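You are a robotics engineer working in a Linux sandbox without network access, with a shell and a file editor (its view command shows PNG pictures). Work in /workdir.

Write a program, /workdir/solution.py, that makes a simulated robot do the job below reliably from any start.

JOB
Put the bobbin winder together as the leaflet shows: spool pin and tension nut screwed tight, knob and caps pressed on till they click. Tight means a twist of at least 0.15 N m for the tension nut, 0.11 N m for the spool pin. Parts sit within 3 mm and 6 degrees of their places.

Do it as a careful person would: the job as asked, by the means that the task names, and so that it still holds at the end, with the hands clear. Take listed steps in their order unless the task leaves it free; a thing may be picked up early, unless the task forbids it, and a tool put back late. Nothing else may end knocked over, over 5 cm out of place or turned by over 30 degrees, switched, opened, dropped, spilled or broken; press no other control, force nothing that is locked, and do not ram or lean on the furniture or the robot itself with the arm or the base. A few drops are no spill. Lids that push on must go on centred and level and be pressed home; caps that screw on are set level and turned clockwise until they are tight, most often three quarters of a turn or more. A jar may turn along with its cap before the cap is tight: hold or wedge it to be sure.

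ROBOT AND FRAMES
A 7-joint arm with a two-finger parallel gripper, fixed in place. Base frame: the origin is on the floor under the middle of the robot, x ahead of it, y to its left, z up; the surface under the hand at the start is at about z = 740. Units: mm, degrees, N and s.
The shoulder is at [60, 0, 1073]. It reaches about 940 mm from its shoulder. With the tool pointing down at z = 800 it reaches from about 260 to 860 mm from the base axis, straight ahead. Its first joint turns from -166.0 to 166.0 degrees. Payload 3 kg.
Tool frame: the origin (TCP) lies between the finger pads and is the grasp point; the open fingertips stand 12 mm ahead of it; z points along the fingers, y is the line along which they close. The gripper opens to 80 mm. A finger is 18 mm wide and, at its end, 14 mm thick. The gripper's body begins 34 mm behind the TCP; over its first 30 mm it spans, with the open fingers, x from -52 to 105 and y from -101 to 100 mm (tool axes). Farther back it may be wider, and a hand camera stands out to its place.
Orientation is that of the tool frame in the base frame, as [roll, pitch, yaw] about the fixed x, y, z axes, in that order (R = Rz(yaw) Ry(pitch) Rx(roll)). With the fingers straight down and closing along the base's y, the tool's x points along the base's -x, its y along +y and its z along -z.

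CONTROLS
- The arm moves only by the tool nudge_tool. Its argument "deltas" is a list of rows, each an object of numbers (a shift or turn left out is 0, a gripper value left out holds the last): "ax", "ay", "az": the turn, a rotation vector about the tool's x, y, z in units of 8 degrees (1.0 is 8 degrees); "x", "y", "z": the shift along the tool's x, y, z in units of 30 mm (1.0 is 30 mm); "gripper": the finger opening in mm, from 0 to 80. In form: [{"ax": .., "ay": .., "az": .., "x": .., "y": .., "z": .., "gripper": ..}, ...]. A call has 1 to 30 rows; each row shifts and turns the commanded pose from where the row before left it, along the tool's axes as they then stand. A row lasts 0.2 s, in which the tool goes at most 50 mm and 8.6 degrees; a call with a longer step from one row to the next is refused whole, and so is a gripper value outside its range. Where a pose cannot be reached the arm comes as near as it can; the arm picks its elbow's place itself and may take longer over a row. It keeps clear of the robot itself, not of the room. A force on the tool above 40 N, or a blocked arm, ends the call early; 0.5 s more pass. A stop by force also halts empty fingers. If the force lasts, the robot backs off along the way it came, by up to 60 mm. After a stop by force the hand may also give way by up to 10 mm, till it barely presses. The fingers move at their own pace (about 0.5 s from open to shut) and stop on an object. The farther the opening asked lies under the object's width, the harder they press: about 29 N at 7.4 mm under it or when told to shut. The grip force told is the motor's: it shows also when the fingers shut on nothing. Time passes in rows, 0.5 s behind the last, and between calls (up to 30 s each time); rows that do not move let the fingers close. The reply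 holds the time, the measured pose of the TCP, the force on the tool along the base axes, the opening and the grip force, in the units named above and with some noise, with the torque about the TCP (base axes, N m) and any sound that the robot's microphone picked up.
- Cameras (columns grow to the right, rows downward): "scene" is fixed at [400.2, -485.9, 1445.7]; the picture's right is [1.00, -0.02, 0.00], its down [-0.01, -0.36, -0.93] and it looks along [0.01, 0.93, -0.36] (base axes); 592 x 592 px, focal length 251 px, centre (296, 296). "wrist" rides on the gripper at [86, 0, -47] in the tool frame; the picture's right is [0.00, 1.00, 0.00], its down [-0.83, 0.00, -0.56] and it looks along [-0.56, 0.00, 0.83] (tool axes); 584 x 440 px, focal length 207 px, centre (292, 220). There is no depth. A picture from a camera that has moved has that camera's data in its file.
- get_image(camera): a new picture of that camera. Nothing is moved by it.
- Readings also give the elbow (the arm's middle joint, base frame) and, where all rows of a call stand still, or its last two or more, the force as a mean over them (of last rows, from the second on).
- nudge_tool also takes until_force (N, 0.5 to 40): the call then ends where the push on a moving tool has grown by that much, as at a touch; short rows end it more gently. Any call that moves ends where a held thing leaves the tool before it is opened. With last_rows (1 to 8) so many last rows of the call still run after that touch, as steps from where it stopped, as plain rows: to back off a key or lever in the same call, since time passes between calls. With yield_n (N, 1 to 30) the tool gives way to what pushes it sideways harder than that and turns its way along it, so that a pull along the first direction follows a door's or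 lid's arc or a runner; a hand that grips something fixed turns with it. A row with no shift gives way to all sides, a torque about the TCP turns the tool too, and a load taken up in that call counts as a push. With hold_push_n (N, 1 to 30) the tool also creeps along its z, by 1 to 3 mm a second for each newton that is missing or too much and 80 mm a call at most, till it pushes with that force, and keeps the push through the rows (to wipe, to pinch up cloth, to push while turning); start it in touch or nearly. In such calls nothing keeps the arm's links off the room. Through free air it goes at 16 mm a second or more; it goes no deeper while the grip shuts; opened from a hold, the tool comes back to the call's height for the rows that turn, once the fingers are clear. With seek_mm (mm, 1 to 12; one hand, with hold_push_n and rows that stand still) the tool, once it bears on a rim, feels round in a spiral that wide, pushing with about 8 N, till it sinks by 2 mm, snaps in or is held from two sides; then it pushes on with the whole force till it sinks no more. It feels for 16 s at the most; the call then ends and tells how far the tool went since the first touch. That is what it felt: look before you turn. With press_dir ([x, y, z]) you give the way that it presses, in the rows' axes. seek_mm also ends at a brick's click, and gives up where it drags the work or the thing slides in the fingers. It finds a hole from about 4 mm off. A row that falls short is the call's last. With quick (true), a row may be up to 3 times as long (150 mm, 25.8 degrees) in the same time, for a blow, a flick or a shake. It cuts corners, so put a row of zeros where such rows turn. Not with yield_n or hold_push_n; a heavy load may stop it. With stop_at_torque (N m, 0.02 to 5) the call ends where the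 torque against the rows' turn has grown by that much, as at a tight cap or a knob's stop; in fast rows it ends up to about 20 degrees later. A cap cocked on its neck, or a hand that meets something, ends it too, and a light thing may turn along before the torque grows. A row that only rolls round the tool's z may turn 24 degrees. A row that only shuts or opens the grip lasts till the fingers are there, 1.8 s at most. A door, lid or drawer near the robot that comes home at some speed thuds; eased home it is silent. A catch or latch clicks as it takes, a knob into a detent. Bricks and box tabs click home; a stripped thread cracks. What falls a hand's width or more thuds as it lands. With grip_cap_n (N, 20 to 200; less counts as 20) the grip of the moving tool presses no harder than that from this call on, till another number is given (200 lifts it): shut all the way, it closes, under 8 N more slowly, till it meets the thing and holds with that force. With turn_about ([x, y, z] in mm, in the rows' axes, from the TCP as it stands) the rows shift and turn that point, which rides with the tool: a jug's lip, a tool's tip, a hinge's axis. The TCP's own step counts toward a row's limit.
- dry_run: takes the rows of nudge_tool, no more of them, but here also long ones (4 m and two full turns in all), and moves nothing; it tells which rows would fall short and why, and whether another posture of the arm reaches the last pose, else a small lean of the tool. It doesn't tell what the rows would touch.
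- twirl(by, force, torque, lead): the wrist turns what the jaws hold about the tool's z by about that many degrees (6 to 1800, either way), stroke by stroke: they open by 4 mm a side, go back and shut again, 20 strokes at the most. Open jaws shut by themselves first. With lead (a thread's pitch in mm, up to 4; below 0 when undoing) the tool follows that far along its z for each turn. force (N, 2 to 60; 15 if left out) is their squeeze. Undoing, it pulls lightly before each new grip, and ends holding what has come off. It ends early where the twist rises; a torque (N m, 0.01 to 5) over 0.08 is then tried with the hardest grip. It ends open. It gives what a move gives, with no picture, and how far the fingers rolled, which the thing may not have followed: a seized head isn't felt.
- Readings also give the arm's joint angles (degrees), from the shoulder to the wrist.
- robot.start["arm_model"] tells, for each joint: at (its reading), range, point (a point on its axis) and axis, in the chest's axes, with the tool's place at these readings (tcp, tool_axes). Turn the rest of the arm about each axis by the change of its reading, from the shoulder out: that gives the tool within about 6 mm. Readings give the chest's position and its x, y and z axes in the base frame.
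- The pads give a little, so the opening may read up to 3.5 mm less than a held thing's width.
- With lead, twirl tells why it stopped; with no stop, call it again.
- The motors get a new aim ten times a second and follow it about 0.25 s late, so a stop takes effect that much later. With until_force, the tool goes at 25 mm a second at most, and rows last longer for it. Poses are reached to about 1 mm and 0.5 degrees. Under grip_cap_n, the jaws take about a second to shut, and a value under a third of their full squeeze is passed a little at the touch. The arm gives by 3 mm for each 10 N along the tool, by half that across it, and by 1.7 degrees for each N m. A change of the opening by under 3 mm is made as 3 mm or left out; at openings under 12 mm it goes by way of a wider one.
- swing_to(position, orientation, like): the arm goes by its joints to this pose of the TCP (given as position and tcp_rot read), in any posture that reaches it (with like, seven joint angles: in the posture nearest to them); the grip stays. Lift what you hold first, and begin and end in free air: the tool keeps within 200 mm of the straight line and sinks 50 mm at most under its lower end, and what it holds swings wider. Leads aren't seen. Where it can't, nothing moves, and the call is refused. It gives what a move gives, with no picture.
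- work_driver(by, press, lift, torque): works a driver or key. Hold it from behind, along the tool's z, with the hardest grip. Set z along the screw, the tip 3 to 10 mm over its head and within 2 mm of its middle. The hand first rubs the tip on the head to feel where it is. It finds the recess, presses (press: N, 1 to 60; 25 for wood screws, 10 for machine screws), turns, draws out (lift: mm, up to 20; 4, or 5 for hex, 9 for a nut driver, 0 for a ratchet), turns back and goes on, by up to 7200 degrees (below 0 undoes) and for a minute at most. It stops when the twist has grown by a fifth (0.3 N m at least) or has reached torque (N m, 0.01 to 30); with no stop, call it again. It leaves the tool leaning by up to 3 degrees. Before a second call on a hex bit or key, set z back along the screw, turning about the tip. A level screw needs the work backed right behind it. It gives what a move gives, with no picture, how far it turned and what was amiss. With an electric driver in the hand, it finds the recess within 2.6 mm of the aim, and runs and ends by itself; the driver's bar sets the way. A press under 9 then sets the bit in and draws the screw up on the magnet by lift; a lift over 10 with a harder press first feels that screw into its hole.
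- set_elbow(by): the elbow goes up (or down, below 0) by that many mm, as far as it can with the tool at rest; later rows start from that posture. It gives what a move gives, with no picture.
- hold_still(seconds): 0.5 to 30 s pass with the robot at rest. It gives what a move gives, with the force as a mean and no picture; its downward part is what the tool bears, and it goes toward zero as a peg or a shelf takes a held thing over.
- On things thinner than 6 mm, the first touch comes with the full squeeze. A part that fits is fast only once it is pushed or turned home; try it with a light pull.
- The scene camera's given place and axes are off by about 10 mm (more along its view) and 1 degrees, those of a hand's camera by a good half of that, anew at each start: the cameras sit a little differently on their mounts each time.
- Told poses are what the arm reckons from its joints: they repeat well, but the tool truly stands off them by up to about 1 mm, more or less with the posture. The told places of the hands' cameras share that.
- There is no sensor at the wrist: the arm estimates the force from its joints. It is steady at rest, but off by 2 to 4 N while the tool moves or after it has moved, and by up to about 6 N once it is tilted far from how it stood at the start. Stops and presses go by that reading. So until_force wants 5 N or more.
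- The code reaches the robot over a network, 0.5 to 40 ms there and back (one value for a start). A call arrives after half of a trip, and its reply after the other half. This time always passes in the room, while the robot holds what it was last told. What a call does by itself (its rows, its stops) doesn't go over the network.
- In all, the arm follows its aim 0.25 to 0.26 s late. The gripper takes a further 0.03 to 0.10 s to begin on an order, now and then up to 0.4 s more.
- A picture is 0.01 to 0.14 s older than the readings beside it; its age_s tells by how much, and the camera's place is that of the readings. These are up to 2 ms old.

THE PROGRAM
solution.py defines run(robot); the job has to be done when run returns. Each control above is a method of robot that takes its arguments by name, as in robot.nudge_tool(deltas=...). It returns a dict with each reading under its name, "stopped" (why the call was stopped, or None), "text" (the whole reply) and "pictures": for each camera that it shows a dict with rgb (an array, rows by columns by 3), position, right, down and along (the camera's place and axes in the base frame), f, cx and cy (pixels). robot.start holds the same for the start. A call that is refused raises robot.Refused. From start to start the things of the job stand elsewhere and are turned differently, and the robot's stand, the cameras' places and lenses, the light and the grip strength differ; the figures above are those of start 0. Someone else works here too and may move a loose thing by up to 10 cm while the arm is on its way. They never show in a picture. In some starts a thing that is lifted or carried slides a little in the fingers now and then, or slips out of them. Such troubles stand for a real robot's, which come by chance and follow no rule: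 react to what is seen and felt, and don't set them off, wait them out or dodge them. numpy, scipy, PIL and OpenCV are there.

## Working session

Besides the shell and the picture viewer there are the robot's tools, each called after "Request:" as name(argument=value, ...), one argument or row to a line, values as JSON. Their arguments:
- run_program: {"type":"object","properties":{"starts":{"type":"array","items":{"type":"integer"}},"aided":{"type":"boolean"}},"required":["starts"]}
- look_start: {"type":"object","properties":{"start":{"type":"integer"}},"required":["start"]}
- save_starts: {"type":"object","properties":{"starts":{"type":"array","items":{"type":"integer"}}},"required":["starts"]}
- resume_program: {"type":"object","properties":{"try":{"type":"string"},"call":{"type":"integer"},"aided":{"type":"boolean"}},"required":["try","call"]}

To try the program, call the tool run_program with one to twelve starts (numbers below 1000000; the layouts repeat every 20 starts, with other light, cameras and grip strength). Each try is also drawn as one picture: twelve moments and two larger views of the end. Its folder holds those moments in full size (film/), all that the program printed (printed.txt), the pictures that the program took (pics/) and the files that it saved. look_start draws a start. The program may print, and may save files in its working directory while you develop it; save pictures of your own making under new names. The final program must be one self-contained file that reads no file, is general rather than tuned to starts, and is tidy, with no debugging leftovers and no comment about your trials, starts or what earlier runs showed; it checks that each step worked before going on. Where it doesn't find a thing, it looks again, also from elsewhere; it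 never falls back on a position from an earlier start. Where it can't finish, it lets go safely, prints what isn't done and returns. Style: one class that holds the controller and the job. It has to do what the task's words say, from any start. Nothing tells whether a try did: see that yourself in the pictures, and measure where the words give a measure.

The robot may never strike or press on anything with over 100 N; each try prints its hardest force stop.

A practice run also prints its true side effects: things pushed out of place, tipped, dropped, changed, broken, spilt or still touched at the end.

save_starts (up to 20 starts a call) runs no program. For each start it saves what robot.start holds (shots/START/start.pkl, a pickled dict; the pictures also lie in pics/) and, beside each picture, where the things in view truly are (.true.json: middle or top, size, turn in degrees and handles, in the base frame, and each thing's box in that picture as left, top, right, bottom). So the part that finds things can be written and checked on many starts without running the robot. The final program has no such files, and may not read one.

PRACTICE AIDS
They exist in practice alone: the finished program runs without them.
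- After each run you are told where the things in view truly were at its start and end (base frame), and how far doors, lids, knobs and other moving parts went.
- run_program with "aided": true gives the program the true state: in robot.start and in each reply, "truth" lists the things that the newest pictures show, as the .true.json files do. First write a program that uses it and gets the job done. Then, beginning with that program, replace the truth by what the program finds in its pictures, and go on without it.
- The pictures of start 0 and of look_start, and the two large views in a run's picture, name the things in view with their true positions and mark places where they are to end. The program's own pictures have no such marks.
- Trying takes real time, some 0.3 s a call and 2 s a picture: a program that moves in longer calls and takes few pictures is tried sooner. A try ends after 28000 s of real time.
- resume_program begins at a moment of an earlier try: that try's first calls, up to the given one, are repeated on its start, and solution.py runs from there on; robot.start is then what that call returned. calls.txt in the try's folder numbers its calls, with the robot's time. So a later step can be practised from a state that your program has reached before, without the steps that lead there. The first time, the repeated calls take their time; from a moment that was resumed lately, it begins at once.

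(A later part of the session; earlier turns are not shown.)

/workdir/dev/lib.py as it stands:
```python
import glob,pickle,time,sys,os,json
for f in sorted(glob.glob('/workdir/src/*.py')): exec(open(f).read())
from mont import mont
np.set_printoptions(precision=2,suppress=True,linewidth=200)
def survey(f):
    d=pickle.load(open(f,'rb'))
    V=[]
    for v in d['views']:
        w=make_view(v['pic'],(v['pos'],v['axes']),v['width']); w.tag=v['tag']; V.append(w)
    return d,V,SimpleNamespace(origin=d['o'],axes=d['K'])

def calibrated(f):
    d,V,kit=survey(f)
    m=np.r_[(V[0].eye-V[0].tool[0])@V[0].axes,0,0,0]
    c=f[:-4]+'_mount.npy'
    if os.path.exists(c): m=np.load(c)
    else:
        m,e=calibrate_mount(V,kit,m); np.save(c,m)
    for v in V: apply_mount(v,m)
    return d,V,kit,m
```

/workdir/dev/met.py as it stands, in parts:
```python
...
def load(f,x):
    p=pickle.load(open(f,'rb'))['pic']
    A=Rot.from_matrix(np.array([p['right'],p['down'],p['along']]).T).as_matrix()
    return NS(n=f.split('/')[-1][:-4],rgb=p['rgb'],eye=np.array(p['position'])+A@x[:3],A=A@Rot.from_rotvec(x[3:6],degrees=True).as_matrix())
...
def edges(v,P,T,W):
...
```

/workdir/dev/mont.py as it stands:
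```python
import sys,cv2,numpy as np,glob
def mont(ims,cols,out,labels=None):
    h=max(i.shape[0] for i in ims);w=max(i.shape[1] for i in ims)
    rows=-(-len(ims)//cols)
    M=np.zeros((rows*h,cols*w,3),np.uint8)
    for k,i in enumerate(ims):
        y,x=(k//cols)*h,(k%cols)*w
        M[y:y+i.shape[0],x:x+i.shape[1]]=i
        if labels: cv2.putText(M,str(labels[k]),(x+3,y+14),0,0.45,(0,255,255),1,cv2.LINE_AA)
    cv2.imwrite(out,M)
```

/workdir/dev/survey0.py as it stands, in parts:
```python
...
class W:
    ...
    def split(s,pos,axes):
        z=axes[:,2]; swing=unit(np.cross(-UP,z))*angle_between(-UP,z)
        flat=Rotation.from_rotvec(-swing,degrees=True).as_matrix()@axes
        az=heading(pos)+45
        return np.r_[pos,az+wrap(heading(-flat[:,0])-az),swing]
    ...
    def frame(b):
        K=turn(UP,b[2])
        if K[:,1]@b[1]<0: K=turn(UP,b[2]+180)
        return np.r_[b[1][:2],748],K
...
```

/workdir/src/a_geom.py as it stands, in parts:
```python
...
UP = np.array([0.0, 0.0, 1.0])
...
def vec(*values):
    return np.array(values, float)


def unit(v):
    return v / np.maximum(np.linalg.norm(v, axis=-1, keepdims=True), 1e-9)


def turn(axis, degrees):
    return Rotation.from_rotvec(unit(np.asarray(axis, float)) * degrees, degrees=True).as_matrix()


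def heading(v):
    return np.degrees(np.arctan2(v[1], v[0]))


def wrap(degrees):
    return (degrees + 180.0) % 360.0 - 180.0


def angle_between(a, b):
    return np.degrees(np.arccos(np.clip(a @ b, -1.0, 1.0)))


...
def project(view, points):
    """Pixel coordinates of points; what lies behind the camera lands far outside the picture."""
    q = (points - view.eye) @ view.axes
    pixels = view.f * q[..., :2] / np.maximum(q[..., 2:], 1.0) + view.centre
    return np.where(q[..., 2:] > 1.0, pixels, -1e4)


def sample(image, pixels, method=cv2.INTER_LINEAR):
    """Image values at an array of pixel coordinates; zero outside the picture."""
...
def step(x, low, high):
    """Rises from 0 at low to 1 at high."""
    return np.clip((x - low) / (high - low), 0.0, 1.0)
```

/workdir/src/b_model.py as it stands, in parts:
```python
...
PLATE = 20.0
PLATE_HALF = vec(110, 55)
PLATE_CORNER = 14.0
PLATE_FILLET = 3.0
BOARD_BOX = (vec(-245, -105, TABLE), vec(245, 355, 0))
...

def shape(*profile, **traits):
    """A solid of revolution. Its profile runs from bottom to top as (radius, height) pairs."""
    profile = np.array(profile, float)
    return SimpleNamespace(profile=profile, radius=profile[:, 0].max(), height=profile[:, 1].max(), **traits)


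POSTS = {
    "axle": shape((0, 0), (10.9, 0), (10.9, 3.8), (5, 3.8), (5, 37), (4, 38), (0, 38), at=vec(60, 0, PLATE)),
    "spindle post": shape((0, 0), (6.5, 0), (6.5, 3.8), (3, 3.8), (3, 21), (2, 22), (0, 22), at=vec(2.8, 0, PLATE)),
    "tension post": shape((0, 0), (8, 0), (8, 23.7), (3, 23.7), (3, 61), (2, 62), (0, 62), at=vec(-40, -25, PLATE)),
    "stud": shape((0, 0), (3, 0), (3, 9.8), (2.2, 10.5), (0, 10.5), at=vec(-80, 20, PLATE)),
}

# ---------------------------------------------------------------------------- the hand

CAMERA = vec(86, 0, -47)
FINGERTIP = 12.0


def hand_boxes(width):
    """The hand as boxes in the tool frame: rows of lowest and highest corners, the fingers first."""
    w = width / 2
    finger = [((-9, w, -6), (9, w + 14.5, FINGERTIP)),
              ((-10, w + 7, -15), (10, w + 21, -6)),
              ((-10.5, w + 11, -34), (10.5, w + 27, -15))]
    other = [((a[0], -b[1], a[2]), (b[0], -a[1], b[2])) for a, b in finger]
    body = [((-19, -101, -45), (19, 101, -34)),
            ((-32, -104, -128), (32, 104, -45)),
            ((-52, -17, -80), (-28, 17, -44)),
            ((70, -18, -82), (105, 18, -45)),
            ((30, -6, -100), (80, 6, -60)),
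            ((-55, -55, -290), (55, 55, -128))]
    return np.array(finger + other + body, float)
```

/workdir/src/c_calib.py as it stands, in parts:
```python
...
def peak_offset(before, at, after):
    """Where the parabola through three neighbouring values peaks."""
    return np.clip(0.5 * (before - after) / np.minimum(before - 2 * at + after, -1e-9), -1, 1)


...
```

View /workdir/v/a.png

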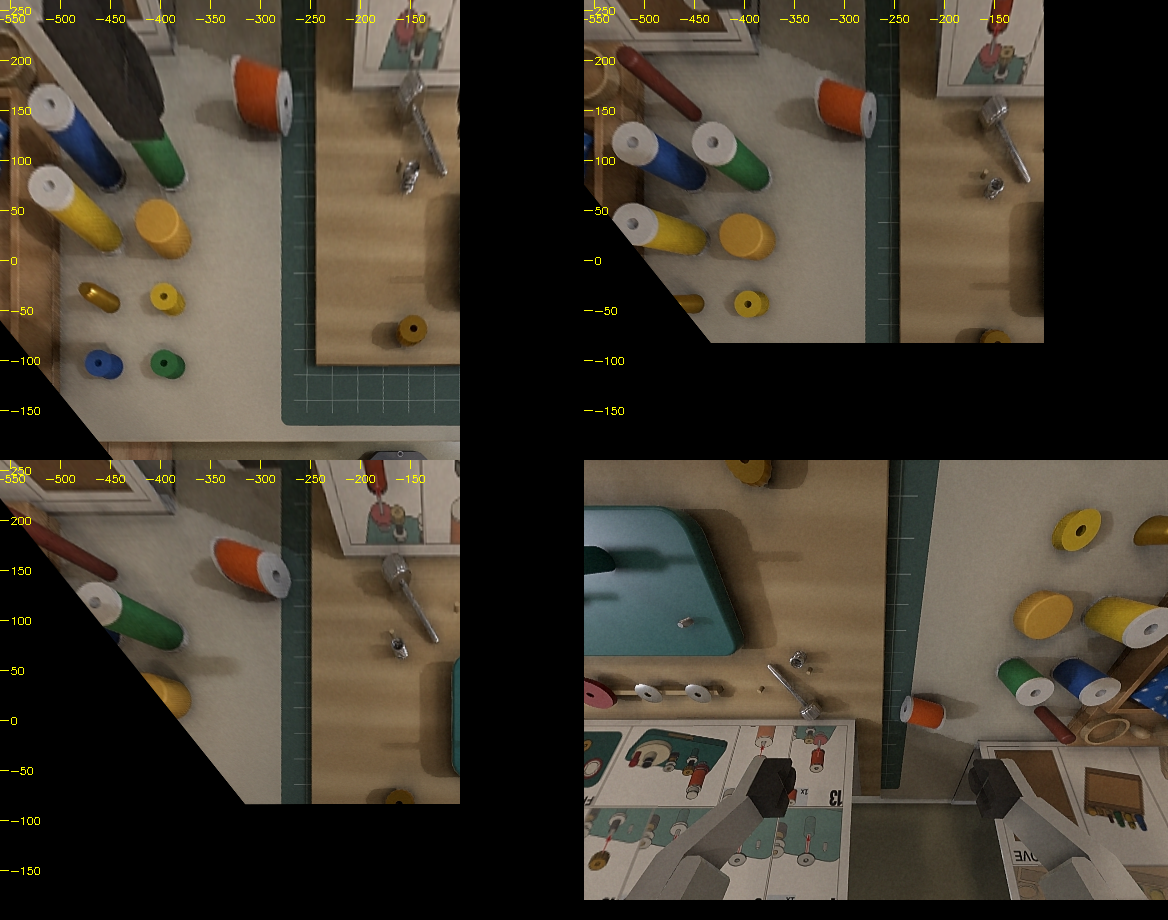

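```bash
cd /workdir && python3 - <<'EOF'
s=open('src/b_model.py').read()
old=s[s.index('def shape('):s.index('# ---------------------------------------------------------------------------- the hand')]
new='''def shape(*profile, **traits):
    """A solid of revolution. Its profile runs from bottom to top as (radius, height) pairs."""
    profile = np.array(profile, float)
    traits = dict(at=vec(0, 0, 0), extras=()) | traits
    return SimpleNamespace(profile=profile, radius=profile[:, 0].max(), height=profile[:, 1].max(), **traits)


POSTS = {
    "axle": shape((0, 0), (10.9, 0), (10.9, 3.8), (5, 3.8), (5, 37), (4, 38), (0, 38), at=vec(60, 0, PLATE)),
    "spindle post": shape((0, 0), (6.5, 0), (6.5, 3.8), (3, 3.8), (3, 21), (2, 22), (0, 22), at=vec(2.8, 0, PLATE)),
    "tension post": shape((0, 0), (8, 0), (8, 23.7), (3, 23.7), (3, 61), (2, 62), (0, 62), at=vec(-40, -25, PLATE)),
    "stud": shape((0, 0), (3, 0), (3, 9.8), (2.2, 10.5), (0, 10.5), at=vec(-80, 20, PLATE)),
}
CRANK_PIN = shape((0, 0), (3, 0), (3, 13), (2, 14), (0, 14), at=vec(35, 0, 12))
PARTS = {
    "drive wheel": shape((0, 12), (5.2, 12), (5.2, 0), (45, 0), (45, 12), (13, 12), (13, 25), (5.2, 25), (5.2, 13), (0, 13),
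                         extras=(CRANK_PIN,)),
    "hub cap": shape((0, 10), (5.2, 10), (5.2, 0), (10.9, 0), (10.9, 12), (10.3, 13.4), (8.9, 14), (0, 14)),
    "winder spindle": shape((0, 18), (3.3, 18), (3.3, 0), (12, 0), (12, 12), (7.9, 12), (7.9, 25.6), (3, 25.6), (3, 39), (2, 40), (0, 40)),
    "steel bobbin": shape((0, 5), (3.3, 5), (3.3, 0), (12.6, 0), (12.6, 0.8), (4.4, 0.8), (4.4, 10.2), (12.6, 10.2), (12.6, 11),
                          (3.3, 11), (3.3, 6), (0, 6)),
    "crank knob": shape((0, 14), (3.2, 14), (3.2, 0), (6.8, 0), (6.8, 15.4), (9.3, 19.7), (9.3, 30.2), (8.5, 32.2), (6.5, 33), (0, 33)),
    "tension disc": shape((0, 0), (13, 0), (13, 1.5), (7, 3.5), (3.3, 3.5), (3.3, 0.5), (0, 0.5)),
    "tension spring": shape((0, 7), (5, 7), (5, 0), (6.5, 0), (6.5, 15), (5, 15), (5, 8), (0, 8)),
    "tension nut": shape((0, 7), (3.2, 7), (3.2, 0), (8, 0), (8, 4), (12.6, 4), (12.6, 14), (3.2, 14), (3.2, 8), (0, 8)),
    "spool pin": shape((0, 10), (3.2, 10), (3.2, 0), (9.8, 0), (10.9, 1.1), (10.9, 15.3), (9.8, 16.4), (3, 16.4), (3, 75), (2, 76), (0, 76)),
    "spool felt": shape((0, 0), (20, 0), (20, 5), (3.3, 5), (3.3, 0.5), (0, 0.5)),
    "orange spool": shape((0, 20), (4.4, 20), (4.4, 0), (16, 0), (16, 3), (15.5, 3), (15.5, 42), (16, 42), (16, 45), (4.4, 45), (4.4, 25), (0, 25)),
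    "spool cap": shape((0, 10), (3.2, 10), (3.2, 0), (12, 0), (12, 12.3), (11.5, 13.5), (10.3, 14), (0, 14)),
}


def pose(origin, axes):
    return SimpleNamespace(origin=np.array(origin, float), axes=axes)


def place(frame, points):
    """Points given in a frame, in the frame's parent."""
    return frame.origin + np.asarray(points) @ frame.axes.T


def within(frame, points):
    """Points given in a frame's parent, in the frame."""
    return (np.asarray(points) - frame.origin) @ frame.axes


def upright_to(axis):
    """The shortest turn that takes the vertical to axis."""
    return turn(np.cross(UP, axis) + (1e-9, 0, 0), angle_between(UP, axis))


'''
open('src/b_model.py','w').write(s.replace(old,new))
EOF
cat > src/d_fit.py <<'EOF'


# ---------------------------------------------------------------------------- fitting outlines to pictures


def lathe_outline(solid, eye, spacing):
    """Visible rims and creases of a solid of revolution seen from eye: points and directions along them."""
    profile, edge = solid.profile, np.diff(solid.profile, axis=0)
    length = np.hypot(*edge.T)
    normal = edge[:, ::-1] * (1, -1) / length[:, None]
    distance, bearing = np.hypot(*eye[:2]) + 1e-6, np.arctan2(eye[1], eye[0])
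    rows = []
    for i in range(1, len(edge)):
        r, h = profile[i]
        angles = np.linspace(-np.pi, np.pi, max(int(2 * np.pi * r / spacing), 8), endpoint=False)
        below, above = [n[0] * (distance * np.cos(angles) - r) + n[1] * (eye[2] - h) > 0 for n in normal[i - 1:i + 1]]
        convex = edge[i - 1, 0] * edge[i, 1] > edge[i - 1, 1] * edge[i, 0]
        sharp = normal[i - 1] @ normal[i] < 0.6
        rows += [(r, h, a, 0, 1, 0) for a in angles[(below != above) & convex | below & above & sharp]]
    for start, along, size, n in zip(profile, edge, length, normal):
        cosine = (start[0] - n[1] * (eye[2] - start[1]) / n[0]) / distance if n[0] > 1e-3 else 2
        count = max(int(size / spacing), 1) if abs(cosine) < 1 else 0
        rows += [(*(start + along * (j + 0.5) / count), side * np.arccos(cosine), along[0], 0, along[1])
                 for j in range(count) for side in (-1, 1)]
    r, h, angles, outward, around, upward = np.array(rows).T
    radial = np.c_[np.cos(angles + bearing), np.sin(angles + bearing), 0 * r]
    points = radial * r[:, None] + UP * h[:, None]
    tangents = radial * outward[:, None] + np.cross(UP, radial) * around[:, None] + UP * upward[:, None]
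    seen = ~inside(solid, points[:, None] + unit(eye - points)[:, None] * np.geomspace(0.6, 60, 28)[:, None], -0.15).any(1)
    return points[seen], tangents[seen]


def inside(solid, points, margin=0.0):
    """Whether points lie within a solid of revolution, its bore included."""
    rising = np.flatnonzero(np.diff(solid.profile[:, 1]) > 0)
    r, h = solid.profile[np.c_[rising, rising + 1].ravel()].T
    return np.hypot(points[..., 0], points[..., 1]) < np.interp(points[..., 2], h, r, left=-9, right=-9) + margin


def solids_outline(solids, eye, spacing):
    outlines = [lathe_outline(solid, eye - solid.at, spacing) for solid in solids]
    return (np.concatenate([points + solid.at for solid, (points, _) in zip(solids, outlines)]),
            np.concatenate([tangents for _, tangents in outlines]))


def part_outline(part):
    return lambda eye, spacing: solids_outline((part, *part.extras), eye, spacing)


def base_outline(eye, spacing):
    """The posts, and the plate's rounded top edge wherever its side faces away from eye."""
    points, tangents = solids_outline(POSTS.values(), eye, spacing)
    half = PLATE_HALF - PLATE_CORNER
    cores, outs = [], []
    for quarter in range(4):
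        spin = turn(UP, 90 * quarter)
        reach, span = half[quarter % 2], half[1 - quarter % 2]
        cores += [spin @ (reach, y, 0) for y in np.arange(-span, span, 3 * spacing)]
        outs += [spin[:, 0]] * (len(cores) - len(outs))
        outs += [spin @ turn(UP, a)[:, 0] for a in np.arange(0, 90, 12 * spacing)]
        cores += [spin @ (reach, span, 0)] * (len(outs) - len(cores))
    outs = np.array(outs)
    cores = np.array(cores) + outs * (PLATE_CORNER - PLATE_FILLET) + UP * (PLATE - PLATE_FILLET)
    along = np.cross(UP, outs)
    far = ((eye - cores) * outs).sum(1) < 0
    rim = cores + PLATE_FILLET * unit(np.cross(along, eye - cores))
    return np.r_[points, rim[far]], np.r_[tangents, along[far]]


def seen_outline(outline, at, view, spacing):
    """The part of an outline that a view shows: points, pixels, and the normals in space and in the picture."""
    points, tangents = outline(within(at, view.eye), spacing)
    points = place(at, points)
    normals = unit(np.cross(points - view.eye, tangents @ at.axes.T))
    pixels = project(view, points)
    seen = sample(view.clear, pixels, cv2.INTER_NEAREST) > 0
    return points[seen], pixels[seen], normals[seen], unit(normals[seen] @ view.axes[:, :2])


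def nearest_edges(view, pixels, normals, reach):
    """How far along each normal the picture has an edge, and how distinct it is (0 to 1)."""
    offsets = np.arange(-reach - 0.75, reach + 0.76, 0.25)
    line = pixels[:, None] + normals[:, None] * offsets[:, None]
    along = normals[:, None, ::-1] * (1, -1)
    colours = sum(sample(view.rgb, line + k * along, cv2.INTER_CUBIC) for k in (-1, 0, 1)) / 3
    contrast = np.linalg.norm(colours[:, 4:] - colours[:, :-4], axis=-1)
    before, at, after = contrast[:, :-2], contrast[:, 1:-1], contrast[:, 2:]
    offsets = offsets[3:-3]
    peaks = np.where((at >= before) & (at > after), at, 0)
    best = np.arange(len(pixels)), (np.sqrt(peaks) * np.exp(-(offsets / reach) ** 2)).argmax(1)
    return offsets[best[1]] + 0.25 * peak_offset(before[best], at[best], after[best]), step(peaks[best], 4, 22)


def fit_outline(outline, guess, views, pivot, slack, reaches=(3, 2.5, 2, 1.5, 1.5, 1.25, 1.25), spacing=0.8):
    """Moves a pose till its outline lies on the pictures' edges. Returns it and the share that does so.

    slack holds the expected shifts (mm) and turns (degrees) of the guess, about the pivot, in the base axes."""
    stiffness = np.diag(1 / np.asarray(slack, float) ** 2) * 4
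    state, at, support = np.zeros(6), guess, 0.0
    for reach in reaches:
        rows = [np.empty((0, 8))]
        for view in views:
            points, pixels, normals, flat = seen_outline(outline, at, view, spacing)
            scale = view.f / ((points - view.eye) @ view.axes[:, 2]) / np.linalg.norm(normals @ view.axes[:, :2], axis=1)
            slopes = np.c_[normals, np.radians(np.cross(points - place(at, pivot), normals))] * scale[:, None]
            rows.append(np.c_[(slopes, *nearest_edges(view, pixels, flat, reach))])
        slopes, offsets, distinct = np.split(np.concatenate(rows), [6, 7], 1)
        offsets, distinct, change = offsets.ravel(), distinct.ravel(), np.zeros(6)
        for width in (reach, reach / 2, reach / 3, reach / 3):
            weighted = slopes.T * distinct / (1 + ((offsets - slopes @ change) / width) ** 2) ** 2
            change = np.linalg.solve(weighted @ slopes + stiffness, weighted @ offsets - stiffness @ state)
        state += change
        axes = Rotation.from_rotvec(state[3:], degrees=True).as_matrix() @ guess.axes
        at = pose(place(guess, pivot) + state[:3] - axes @ pivot, axes)
        support = (distinct * (abs(offsets - slopes @ change) < 0.6)).sum() / max(len(offsets), 30)
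    return at, support
EOF
cat >> dev/lib.py <<'EOF'

def files(): return sorted(glob.glob('/workdir/runs/00[678]*/survey.pkl'),key=lambda f:int(f.split('start')[1].split('/')[0])%20)
def lay(f): return int(f.split('start')[1].split('/')[0])
def tele(v,t,half,n=300):
    z=unit(t-v.eye); x=unit(np.cross(z,UP)+1e-6); y=np.cross(z,x); d=np.linalg.norm(t-v.eye)
    g=(np.arange(n)-(n-1)/2)*2*half/n
    im=sample(v.rgb,project(v,t+g[None,:,None]*x+g[:,None,None]*y),cv2.INTER_CUBIC).clip(0,255).astype(np.uint8)[...,::-1].copy()
    def pr(Q):
        q=(Q-v.eye)@np.array([x,y,z]).T
        return q[...,:2]/q[...,2:]*d*n/2/half+(n-1)/2
    return im,pr
def overlay(v,outline,at,t,half,n=300,sp=None):
    im,pr=tele(v,t,half,n)
    for p in pr(place(at,outline(within(at,v.eye),sp or half/14)[0])):
        if abs(p).max()<2000: cv2.circle(im,(int(p[0]*16),int(p[1]*16)),9,(0,255,0),-1,cv2.LINE_AA,4)
    return im
def truths(d):
    T={}
    for v in d['views']:
        for t in v['truth'] or []: T[(t['name'],tuple(np.round(np.array(t['centre'])/12)) if t['name']=='tension disc' else 0)]=t
    return list(T.values())
EOF
sed -i 's/    for v in V: apply_mount(v,m)/    for v in V: apply_mount(v,m); v.clear=clear_of_hand(v,3)/' dev/lib.py
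cat > dev/t3.py <<'EOF'
from lib import *
for f in files():
    t=time.time()
    d,V,kit,m=calibrated(f)
    W=[v for v in V if within(kit,v.eye)[:2].__abs__().max()<140]
    t=time.time()
    k,s=fit_outline(base_outline,kit,W,vec(0,0,20),[10,10,3,.3,.3,5],reaches=(12,8,5,3,2,1.5,1.25,1.25),spacing=1.2)
    b=[t for t in truths(d) if t['name']=='winder base'][0]
    ss=[]
    for v in W[:]:
        k2,s2=fit_outline(base_outline,k,[v],vec(0,0,20),[10,10,3,.01,.01,5],reaches=(2,1.5,1.25),spacing=1.2)
        ss.append(within(k,k2.origin))
    ss=np.array(ss)
    print(lay(f),len(W),k.origin-[*b['centre'][:2],748],Rotation.from_matrix(k.axes).as_rotvec(degrees=True),round(s,2),'spread',ss.std(0),round(time.time()-t,1))
    pickle.dump(k,open(f[:-4]+'_kit.pkl','wb'))
mont([overlay(v,base_outline,k,place(k,vec(0,0,20)),130,600,2) for v in W[:4]],2,'v/a.png')
EOF
python3 dev/t3.py
```

```text
20 12 [ 0.68 -1.12 -0.28] [ -0.21   0.12 -45.14] 0.7 spread [0.27 0.24 0.33] 1.3
60 8 [ 0.74 -0.16 -0.54] [  0.02   0.09 -44.98] 0.73 spread [0.27 0.24 0.26] 0.9
41 9 [ 0.64 -0.13 -0.01] [  0.11  -0.13 -45.01] 0.74 spread [0.36 0.24 0.28] 1.1
22 11 [-0.68 -0.21 -0.64] [ -0.1    0.04 -44.96] 0.45 spread [0.72 0.54 0.6 ] 1.2
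43 9 [-0.52 -0.02 -0.02] [ -0.01  -0.05 -44.94] 0.61 spread [0.51 0.27 0.43] 1.2
44 7 [-0.13  0.6  -0.69] [ -0.05  -0.05 -45.1 ] 0.69 spread [0.26 0.19 0.43] 0.7
45 7 [-0.24  0.7   0.15] [ -0.05  -0.11 -45.06] 0.67 spread [0.26 0.25 0.25] 0.8
46 9 [ 0.21 -0.68 -0.53] [ -0.15  -0.03 -44.99] 0.55 spread [0.47 0.31 0.31] 0.9
47 9 [ 0.44  0.04 -0.38] [ -0.05  -0.03 -45.09] 0.75 spread [0.37 0.17 0.27] 0.9
48 9 [-0.15 -0.11 -0.63] [  0.05  -0.03 -44.97] 0.71 spread [0.5  0.31 0.44] 1.1
49 9 [-0.27  0.12 -0.24] [ -0.13  -0.09 -44.91] 0.56 spread [0.64 0.34 0.44] 0.9
50 9 [ 0.18 -0.68 -0.83] [ -0.08  -0.03 -45.01] 0.51 spread [0.47 0.27 0.28] 0.9
51 7 [ 0.38  0.67 -0.12] [  0.05  -0.1  -44.95] 0.66 spread [0.33 0.26 0.74] 0.7
52 9 [-0.45 -0.11  0.13] [ -0.12   0.02 -45.  ] 0.59 spread [0.45 0.25 0.24] 1.0
53 9 [-0.98 -0.24  0.48] [ -0.23   0.11 -44.95] 0.47 spread [0.79 0.49 0.4 ] 1.0
54 9 [-0.18 -0.19  0.03] [ -0.11   0.02 -45.04] 0.45 spread [0.53 0.34 0.36] 0.9
55 9 [-0.16  0.01  0.12] [ -0.02  -0.03 -44.89] 0.72 spread [0.58 0.25 0.31] 1.0
56 9 [-0.36 -0.33  0.22] [ -0.06  -0.13 -89.96] 0.61 spread [0.54 0.35 0.29] 1.0
57 9 [-0.11 -0.34 -0.36] [ -0.07  -0.02 -45.02] 0.75 spread [0.2  0.22 0.28] 1.0
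58 9 [0.61 0.22 0.54] [ -0.    -0.05 -44.94] 0.81 spread [0.25 0.27 0.48] 1.0
39 12 [ 0.37 -0.34 -0.99] [ -0.07  -0.02 -44.96] 0.47 spread [0.64 0.44 0.38] 1.4
```

View /workdir/v/a.png

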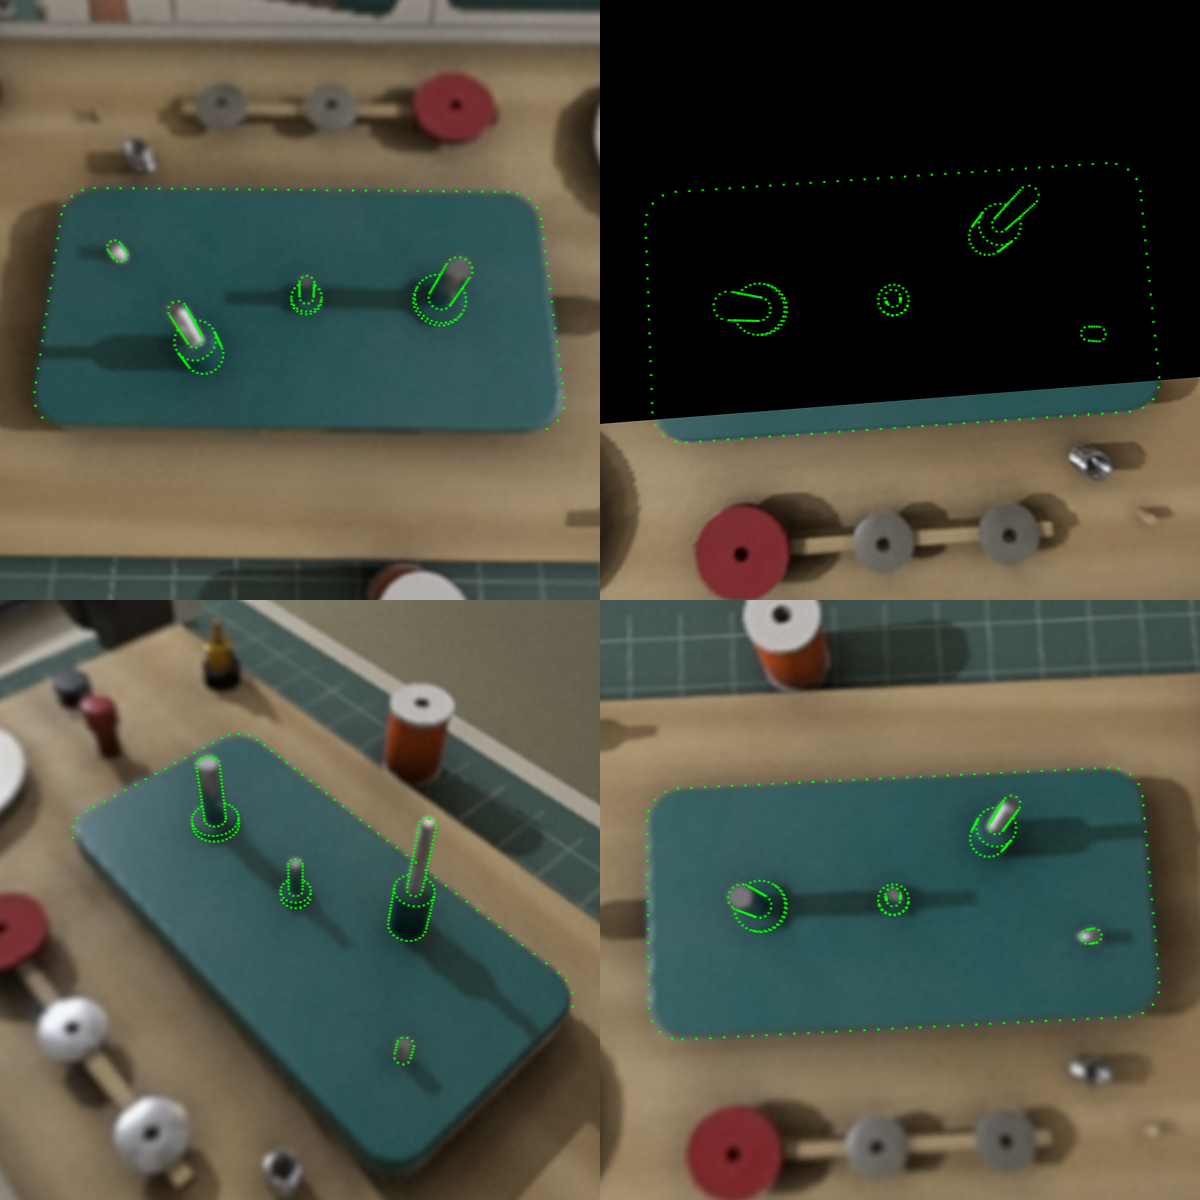

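```bash
cd /workdir && cat > dev/t4.py <<'EOF'
import lib
from lib import *
D=[]
for f in [files()[i] for i in (1,2,5,8,9,12,18,19)]:
    d,V,kit,m=calibrated(f); k=pickle.load(open(f[:-4]+'_kit.pkl','rb'))
    D.append((k,[v for v in V if within(kit,v.eye)[:2].__abs__().max()<140]))
def ev():
    S=[];Z=[]
    for k,W in D:
        k2,s=fit_outline(base_outline,k,W,vec(0,0,20),[10,10,3,.3,.3,5],reaches=(2,1.25,1.25),spacing=1.2)
        for v in W:
            P,px,N,n=seen_outline(base_outline,k2,v,1.2)
            o,w=nearest_edges(v,px,n,1.5)
            q=within(k2,P); pl=(abs(q[:,0])>100)|(abs(q[:,1])>45)
            S+=list((o*np.sign(((P-k2.origin-vec(0,0,10))*N).sum(1)))[pl&(w>.8)])
        Z.append(k2.origin[2]-748)
    return np.mean(np.minimum(abs(np.array(S)),1)).round(3),np.median(S).round(2),np.mean(Z).round(2)
for fil in (1.5,3,4.5):
  for c in (12,14,16):
    lib.PLATE_FILLET=fil; lib.PLATE_CORNER=c
    print(fil,c,ev())
EOF
python3 dev/t4.py
```

```text
1.5 12 (np.float64(0.446), np.float64(-0.35), np.float64(-0.79))
1.5 14 (np.float64(0.432), np.float64(-0.33), np.float64(-0.84))
1.5 16 (np.float64(0.393), np.float64(-0.29), np.float64(-0.85))
3 12 (np.float64(0.384), np.float64(-0.21), np.float64(-0.26))
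3 14 (np.float64(0.37), np.float64(-0.2), np.float64(-0.28))
3 16 (np.float64(0.331), np.float64(-0.16), np.float64(-0.23))
4.5 12 (np.float64(0.373), np.float64(-0.02), np.float64(0.12))
4.5 14 (np.float64(0.352), np.float64(-0.01), np.float64(0.15))
4.5 16 (np.float64(0.318), np.float64(0.01), np.float64(0.24))
```

```bash
cd /workdir && sed -i 's/for fil in (1.5,3,4.5)/for fil in (3,4,5)/; s/for c in (12,14,16)/for c in (17,18,20,22)/' dev/t4.py && python3 dev/t4.py
```

```text
3 17 (np.float64(0.322), np.float64(-0.14), np.float64(-0.16))
3 18 (np.float64(0.336), np.float64(-0.14), np.float64(-0.13))
3 20 (np.float64(0.355), np.float64(-0.14), np.float64(-0.13))
3 22 (np.float64(0.364), np.float64(-0.14), np.float64(-0.12))
4 17 (np.float64(0.314), np.float64(-0.04), np.float64(0.16))
4 18 (np.float64(0.328), np.float64(-0.02), np.float64(0.16))
4 20 (np.float64(0.342), np.float64(-0.02), np.float64(0.16))
4 22 (np.float64(0.351), np.float64(-0.02), np.float64(0.16))
5 17 (np.float64(0.337), np.float64(0.09), np.float64(0.37))
5 18 (np.float64(0.349), np.float64(0.1), np.float64(0.36))
5 20 (np.float64(0.361), np.float64(0.11), np.float64(0.37))
5 22 (np.float64(0.366), np.float64(0.11), np.float64(0.33))
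```

```bash
cd /workdir && sed -i 's/^PLATE_CORNER = 14.0/PLATE_CORNER = 16.5/; s/^PLATE_FILLET = 3.0/PLATE_FILLET = 4.0/' src/b_model.py && python3 dev/t3.py >/dev/null && cat > dev/t2.py <<'EOF'
from lib import *
N=['hub cap','winder spindle','steel bobbin','crank knob','tension spring','tension nut','spool pin','orange spool','spool cap','drive wheel']
print(' '.join(n[-7:] for n in N))
for f in files()[1:]:
    d=pickle.load(open(f,'rb')); k=pickle.load(open(f[:-4]+'_kit.pkl','rb'))
    T={t['name']:t for t in truths(d)}
    print(lay(f)%20,' | '.join(('%d,%d'%tuple(within(k,T[n]['centre'])[:2].round())+(' t%d y%d'%(T[n]['tilt'],wrap(T[n]['yaw']-heading(k.axes[:,0]))) if T[n]['tilt'] else '')) if n in T else '-' for n in N))
EOF
python3 dev/t2.py
```

```text
hub cap spindle  bobbin nk knob  spring ion nut ool pin e spool ool cap e wheel
0 117,-123 | 159,-65 | -27,-94 | 159,0 | -139,-17 | -163,28 | -141,-62 t98 y-93 | -105,-157 t90 y-2 | -264,-17 | 189,84
1 252,-126 | 159,-65 | 181,-110 t34 y-9 | 113,-84 t83 y58 | -158,64 | -158,-78 | -143,104 t98 y-57 | -293,138 t90 y70 | -2,-122 | 190,85
2 215,-9 | 160,-65 | 233,-95 | 160,0 | -135,26 | -173,30 | -59,-94 t99 y-76 | -239,118 | 71,-113 t28 y-4 | 191,85
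3 248,-114 t28 y119 | 131,-87 | -29,-120 | 160,0 | -139,15 | -156,120 | -164,-62 t98 y-127 | -211,-20 | -257,-107 | 190,85
4 66,-93 | 160,-65 | 236,-104 | 160,0 | -103,127 | -166,23 | -157,113 t98 y-46 | -259,-124 | 6,-94 | 190,85
5 127,-103 | 57,-85 | 182,-95 | -160,-32 t83 y61 | -132,108 | -175,-90 | -165,80 | -188,16 | -235,88 | 190,85
6 214,-10 | 152,-87 | 66,-119 | 5,-85 t82 y-94 | -141,101 | -97,-82 | -155,-91 t98 y-92 | -200,109 | -226,60 | 189,85
7 -7,-101 | 160,-65 | 264,-124 | -142,25 t83 y-101 | -151,116 | -150,-64 | -117,94 t98 y-175 | -124,-120 | 42,-118 | 190,85
8 20,-98 | 162,-85 | 74,-101 | 160,0 | -177,89 | -159,26 | -143,-78 t98 y140 | -215,111 | -251,17 t34 y-110 | 190,84
9 215,-10 | 99,-85 | 260,-106 | 142,-91 t82 y-64 | -133,-39 | -176,36 | -94,85 t98 y-170 | -223,82 | -239,-62 | 191,85
10 74,-119 | 159,-65 | 174,-125 | 159,0 | -105,105 | -69,-85 | -176,-48 t98 y-94 | -224,-103 | -243,-9 | 190,84
11 264,44 | 160,-66 | 215,-69 | -80,101 t83 y-170 | -151,117 | -138,23 | -162,-57 t98 y-175 | -201,113 | 50,-111 t37 y-74 | 190,84
12 148,-122 | 67,-89 | 205,-102 | 160,0 | -139,-26 | -152,39 | -145,-65 t98 y48 | -47,-125 t16 y-6 | -211,93 | 190,85
13 264,-9 | 140,-86 | 74,-124 | 78,-80 t83 y50 | -177,115 | -160,-15 | -119,91 t98 y97 | -185,-80 | 27,-110 t35 y35 | 190,85
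14 -6,-113 t29 y-34 | 160,-65 | 251,-116 | 160,0 | -56,-85 | -96,89 | -139,58 t98 y6 | -218,75 | -207,23 | 190,85
15 263,-115 | 160,-65 | 188,-123 | 160,0 | -75,82 | -162,-16 | -170,120 t98 y-142 | 60,-97 | -263,68 | 190,84
16 135,-112 t35 y114 | -19,-85 | 199,-100 | 160,0 | -93,126 | 42,-89 | -136,28 t98 y58 | -264,87 | -230,-23 | 190,85
17 -28,-114 t30 y163 | 146,-83 | 198,-114 t24 y-162 | 103,-83 t83 y-4 | -123,125 | -124,-87 | -159,63 t98 y130 | -263,-112 | -212,34 | 189,85
18 128,-115 t26 y-104 | 160,-65 | 36,-123 | -13,-83 t83 y-54 | -169,-32 | -160,5 | -165,79 | -176,-148 t90 y174 | -251,62 t37 y13 | 190,85
19 214,-10 | 171,-87 | 262,-110 | 160,0 | -80,78 | -167,115 | -160,-54 t98 y80 | 45,-123 | -236,97 | 191,85
```

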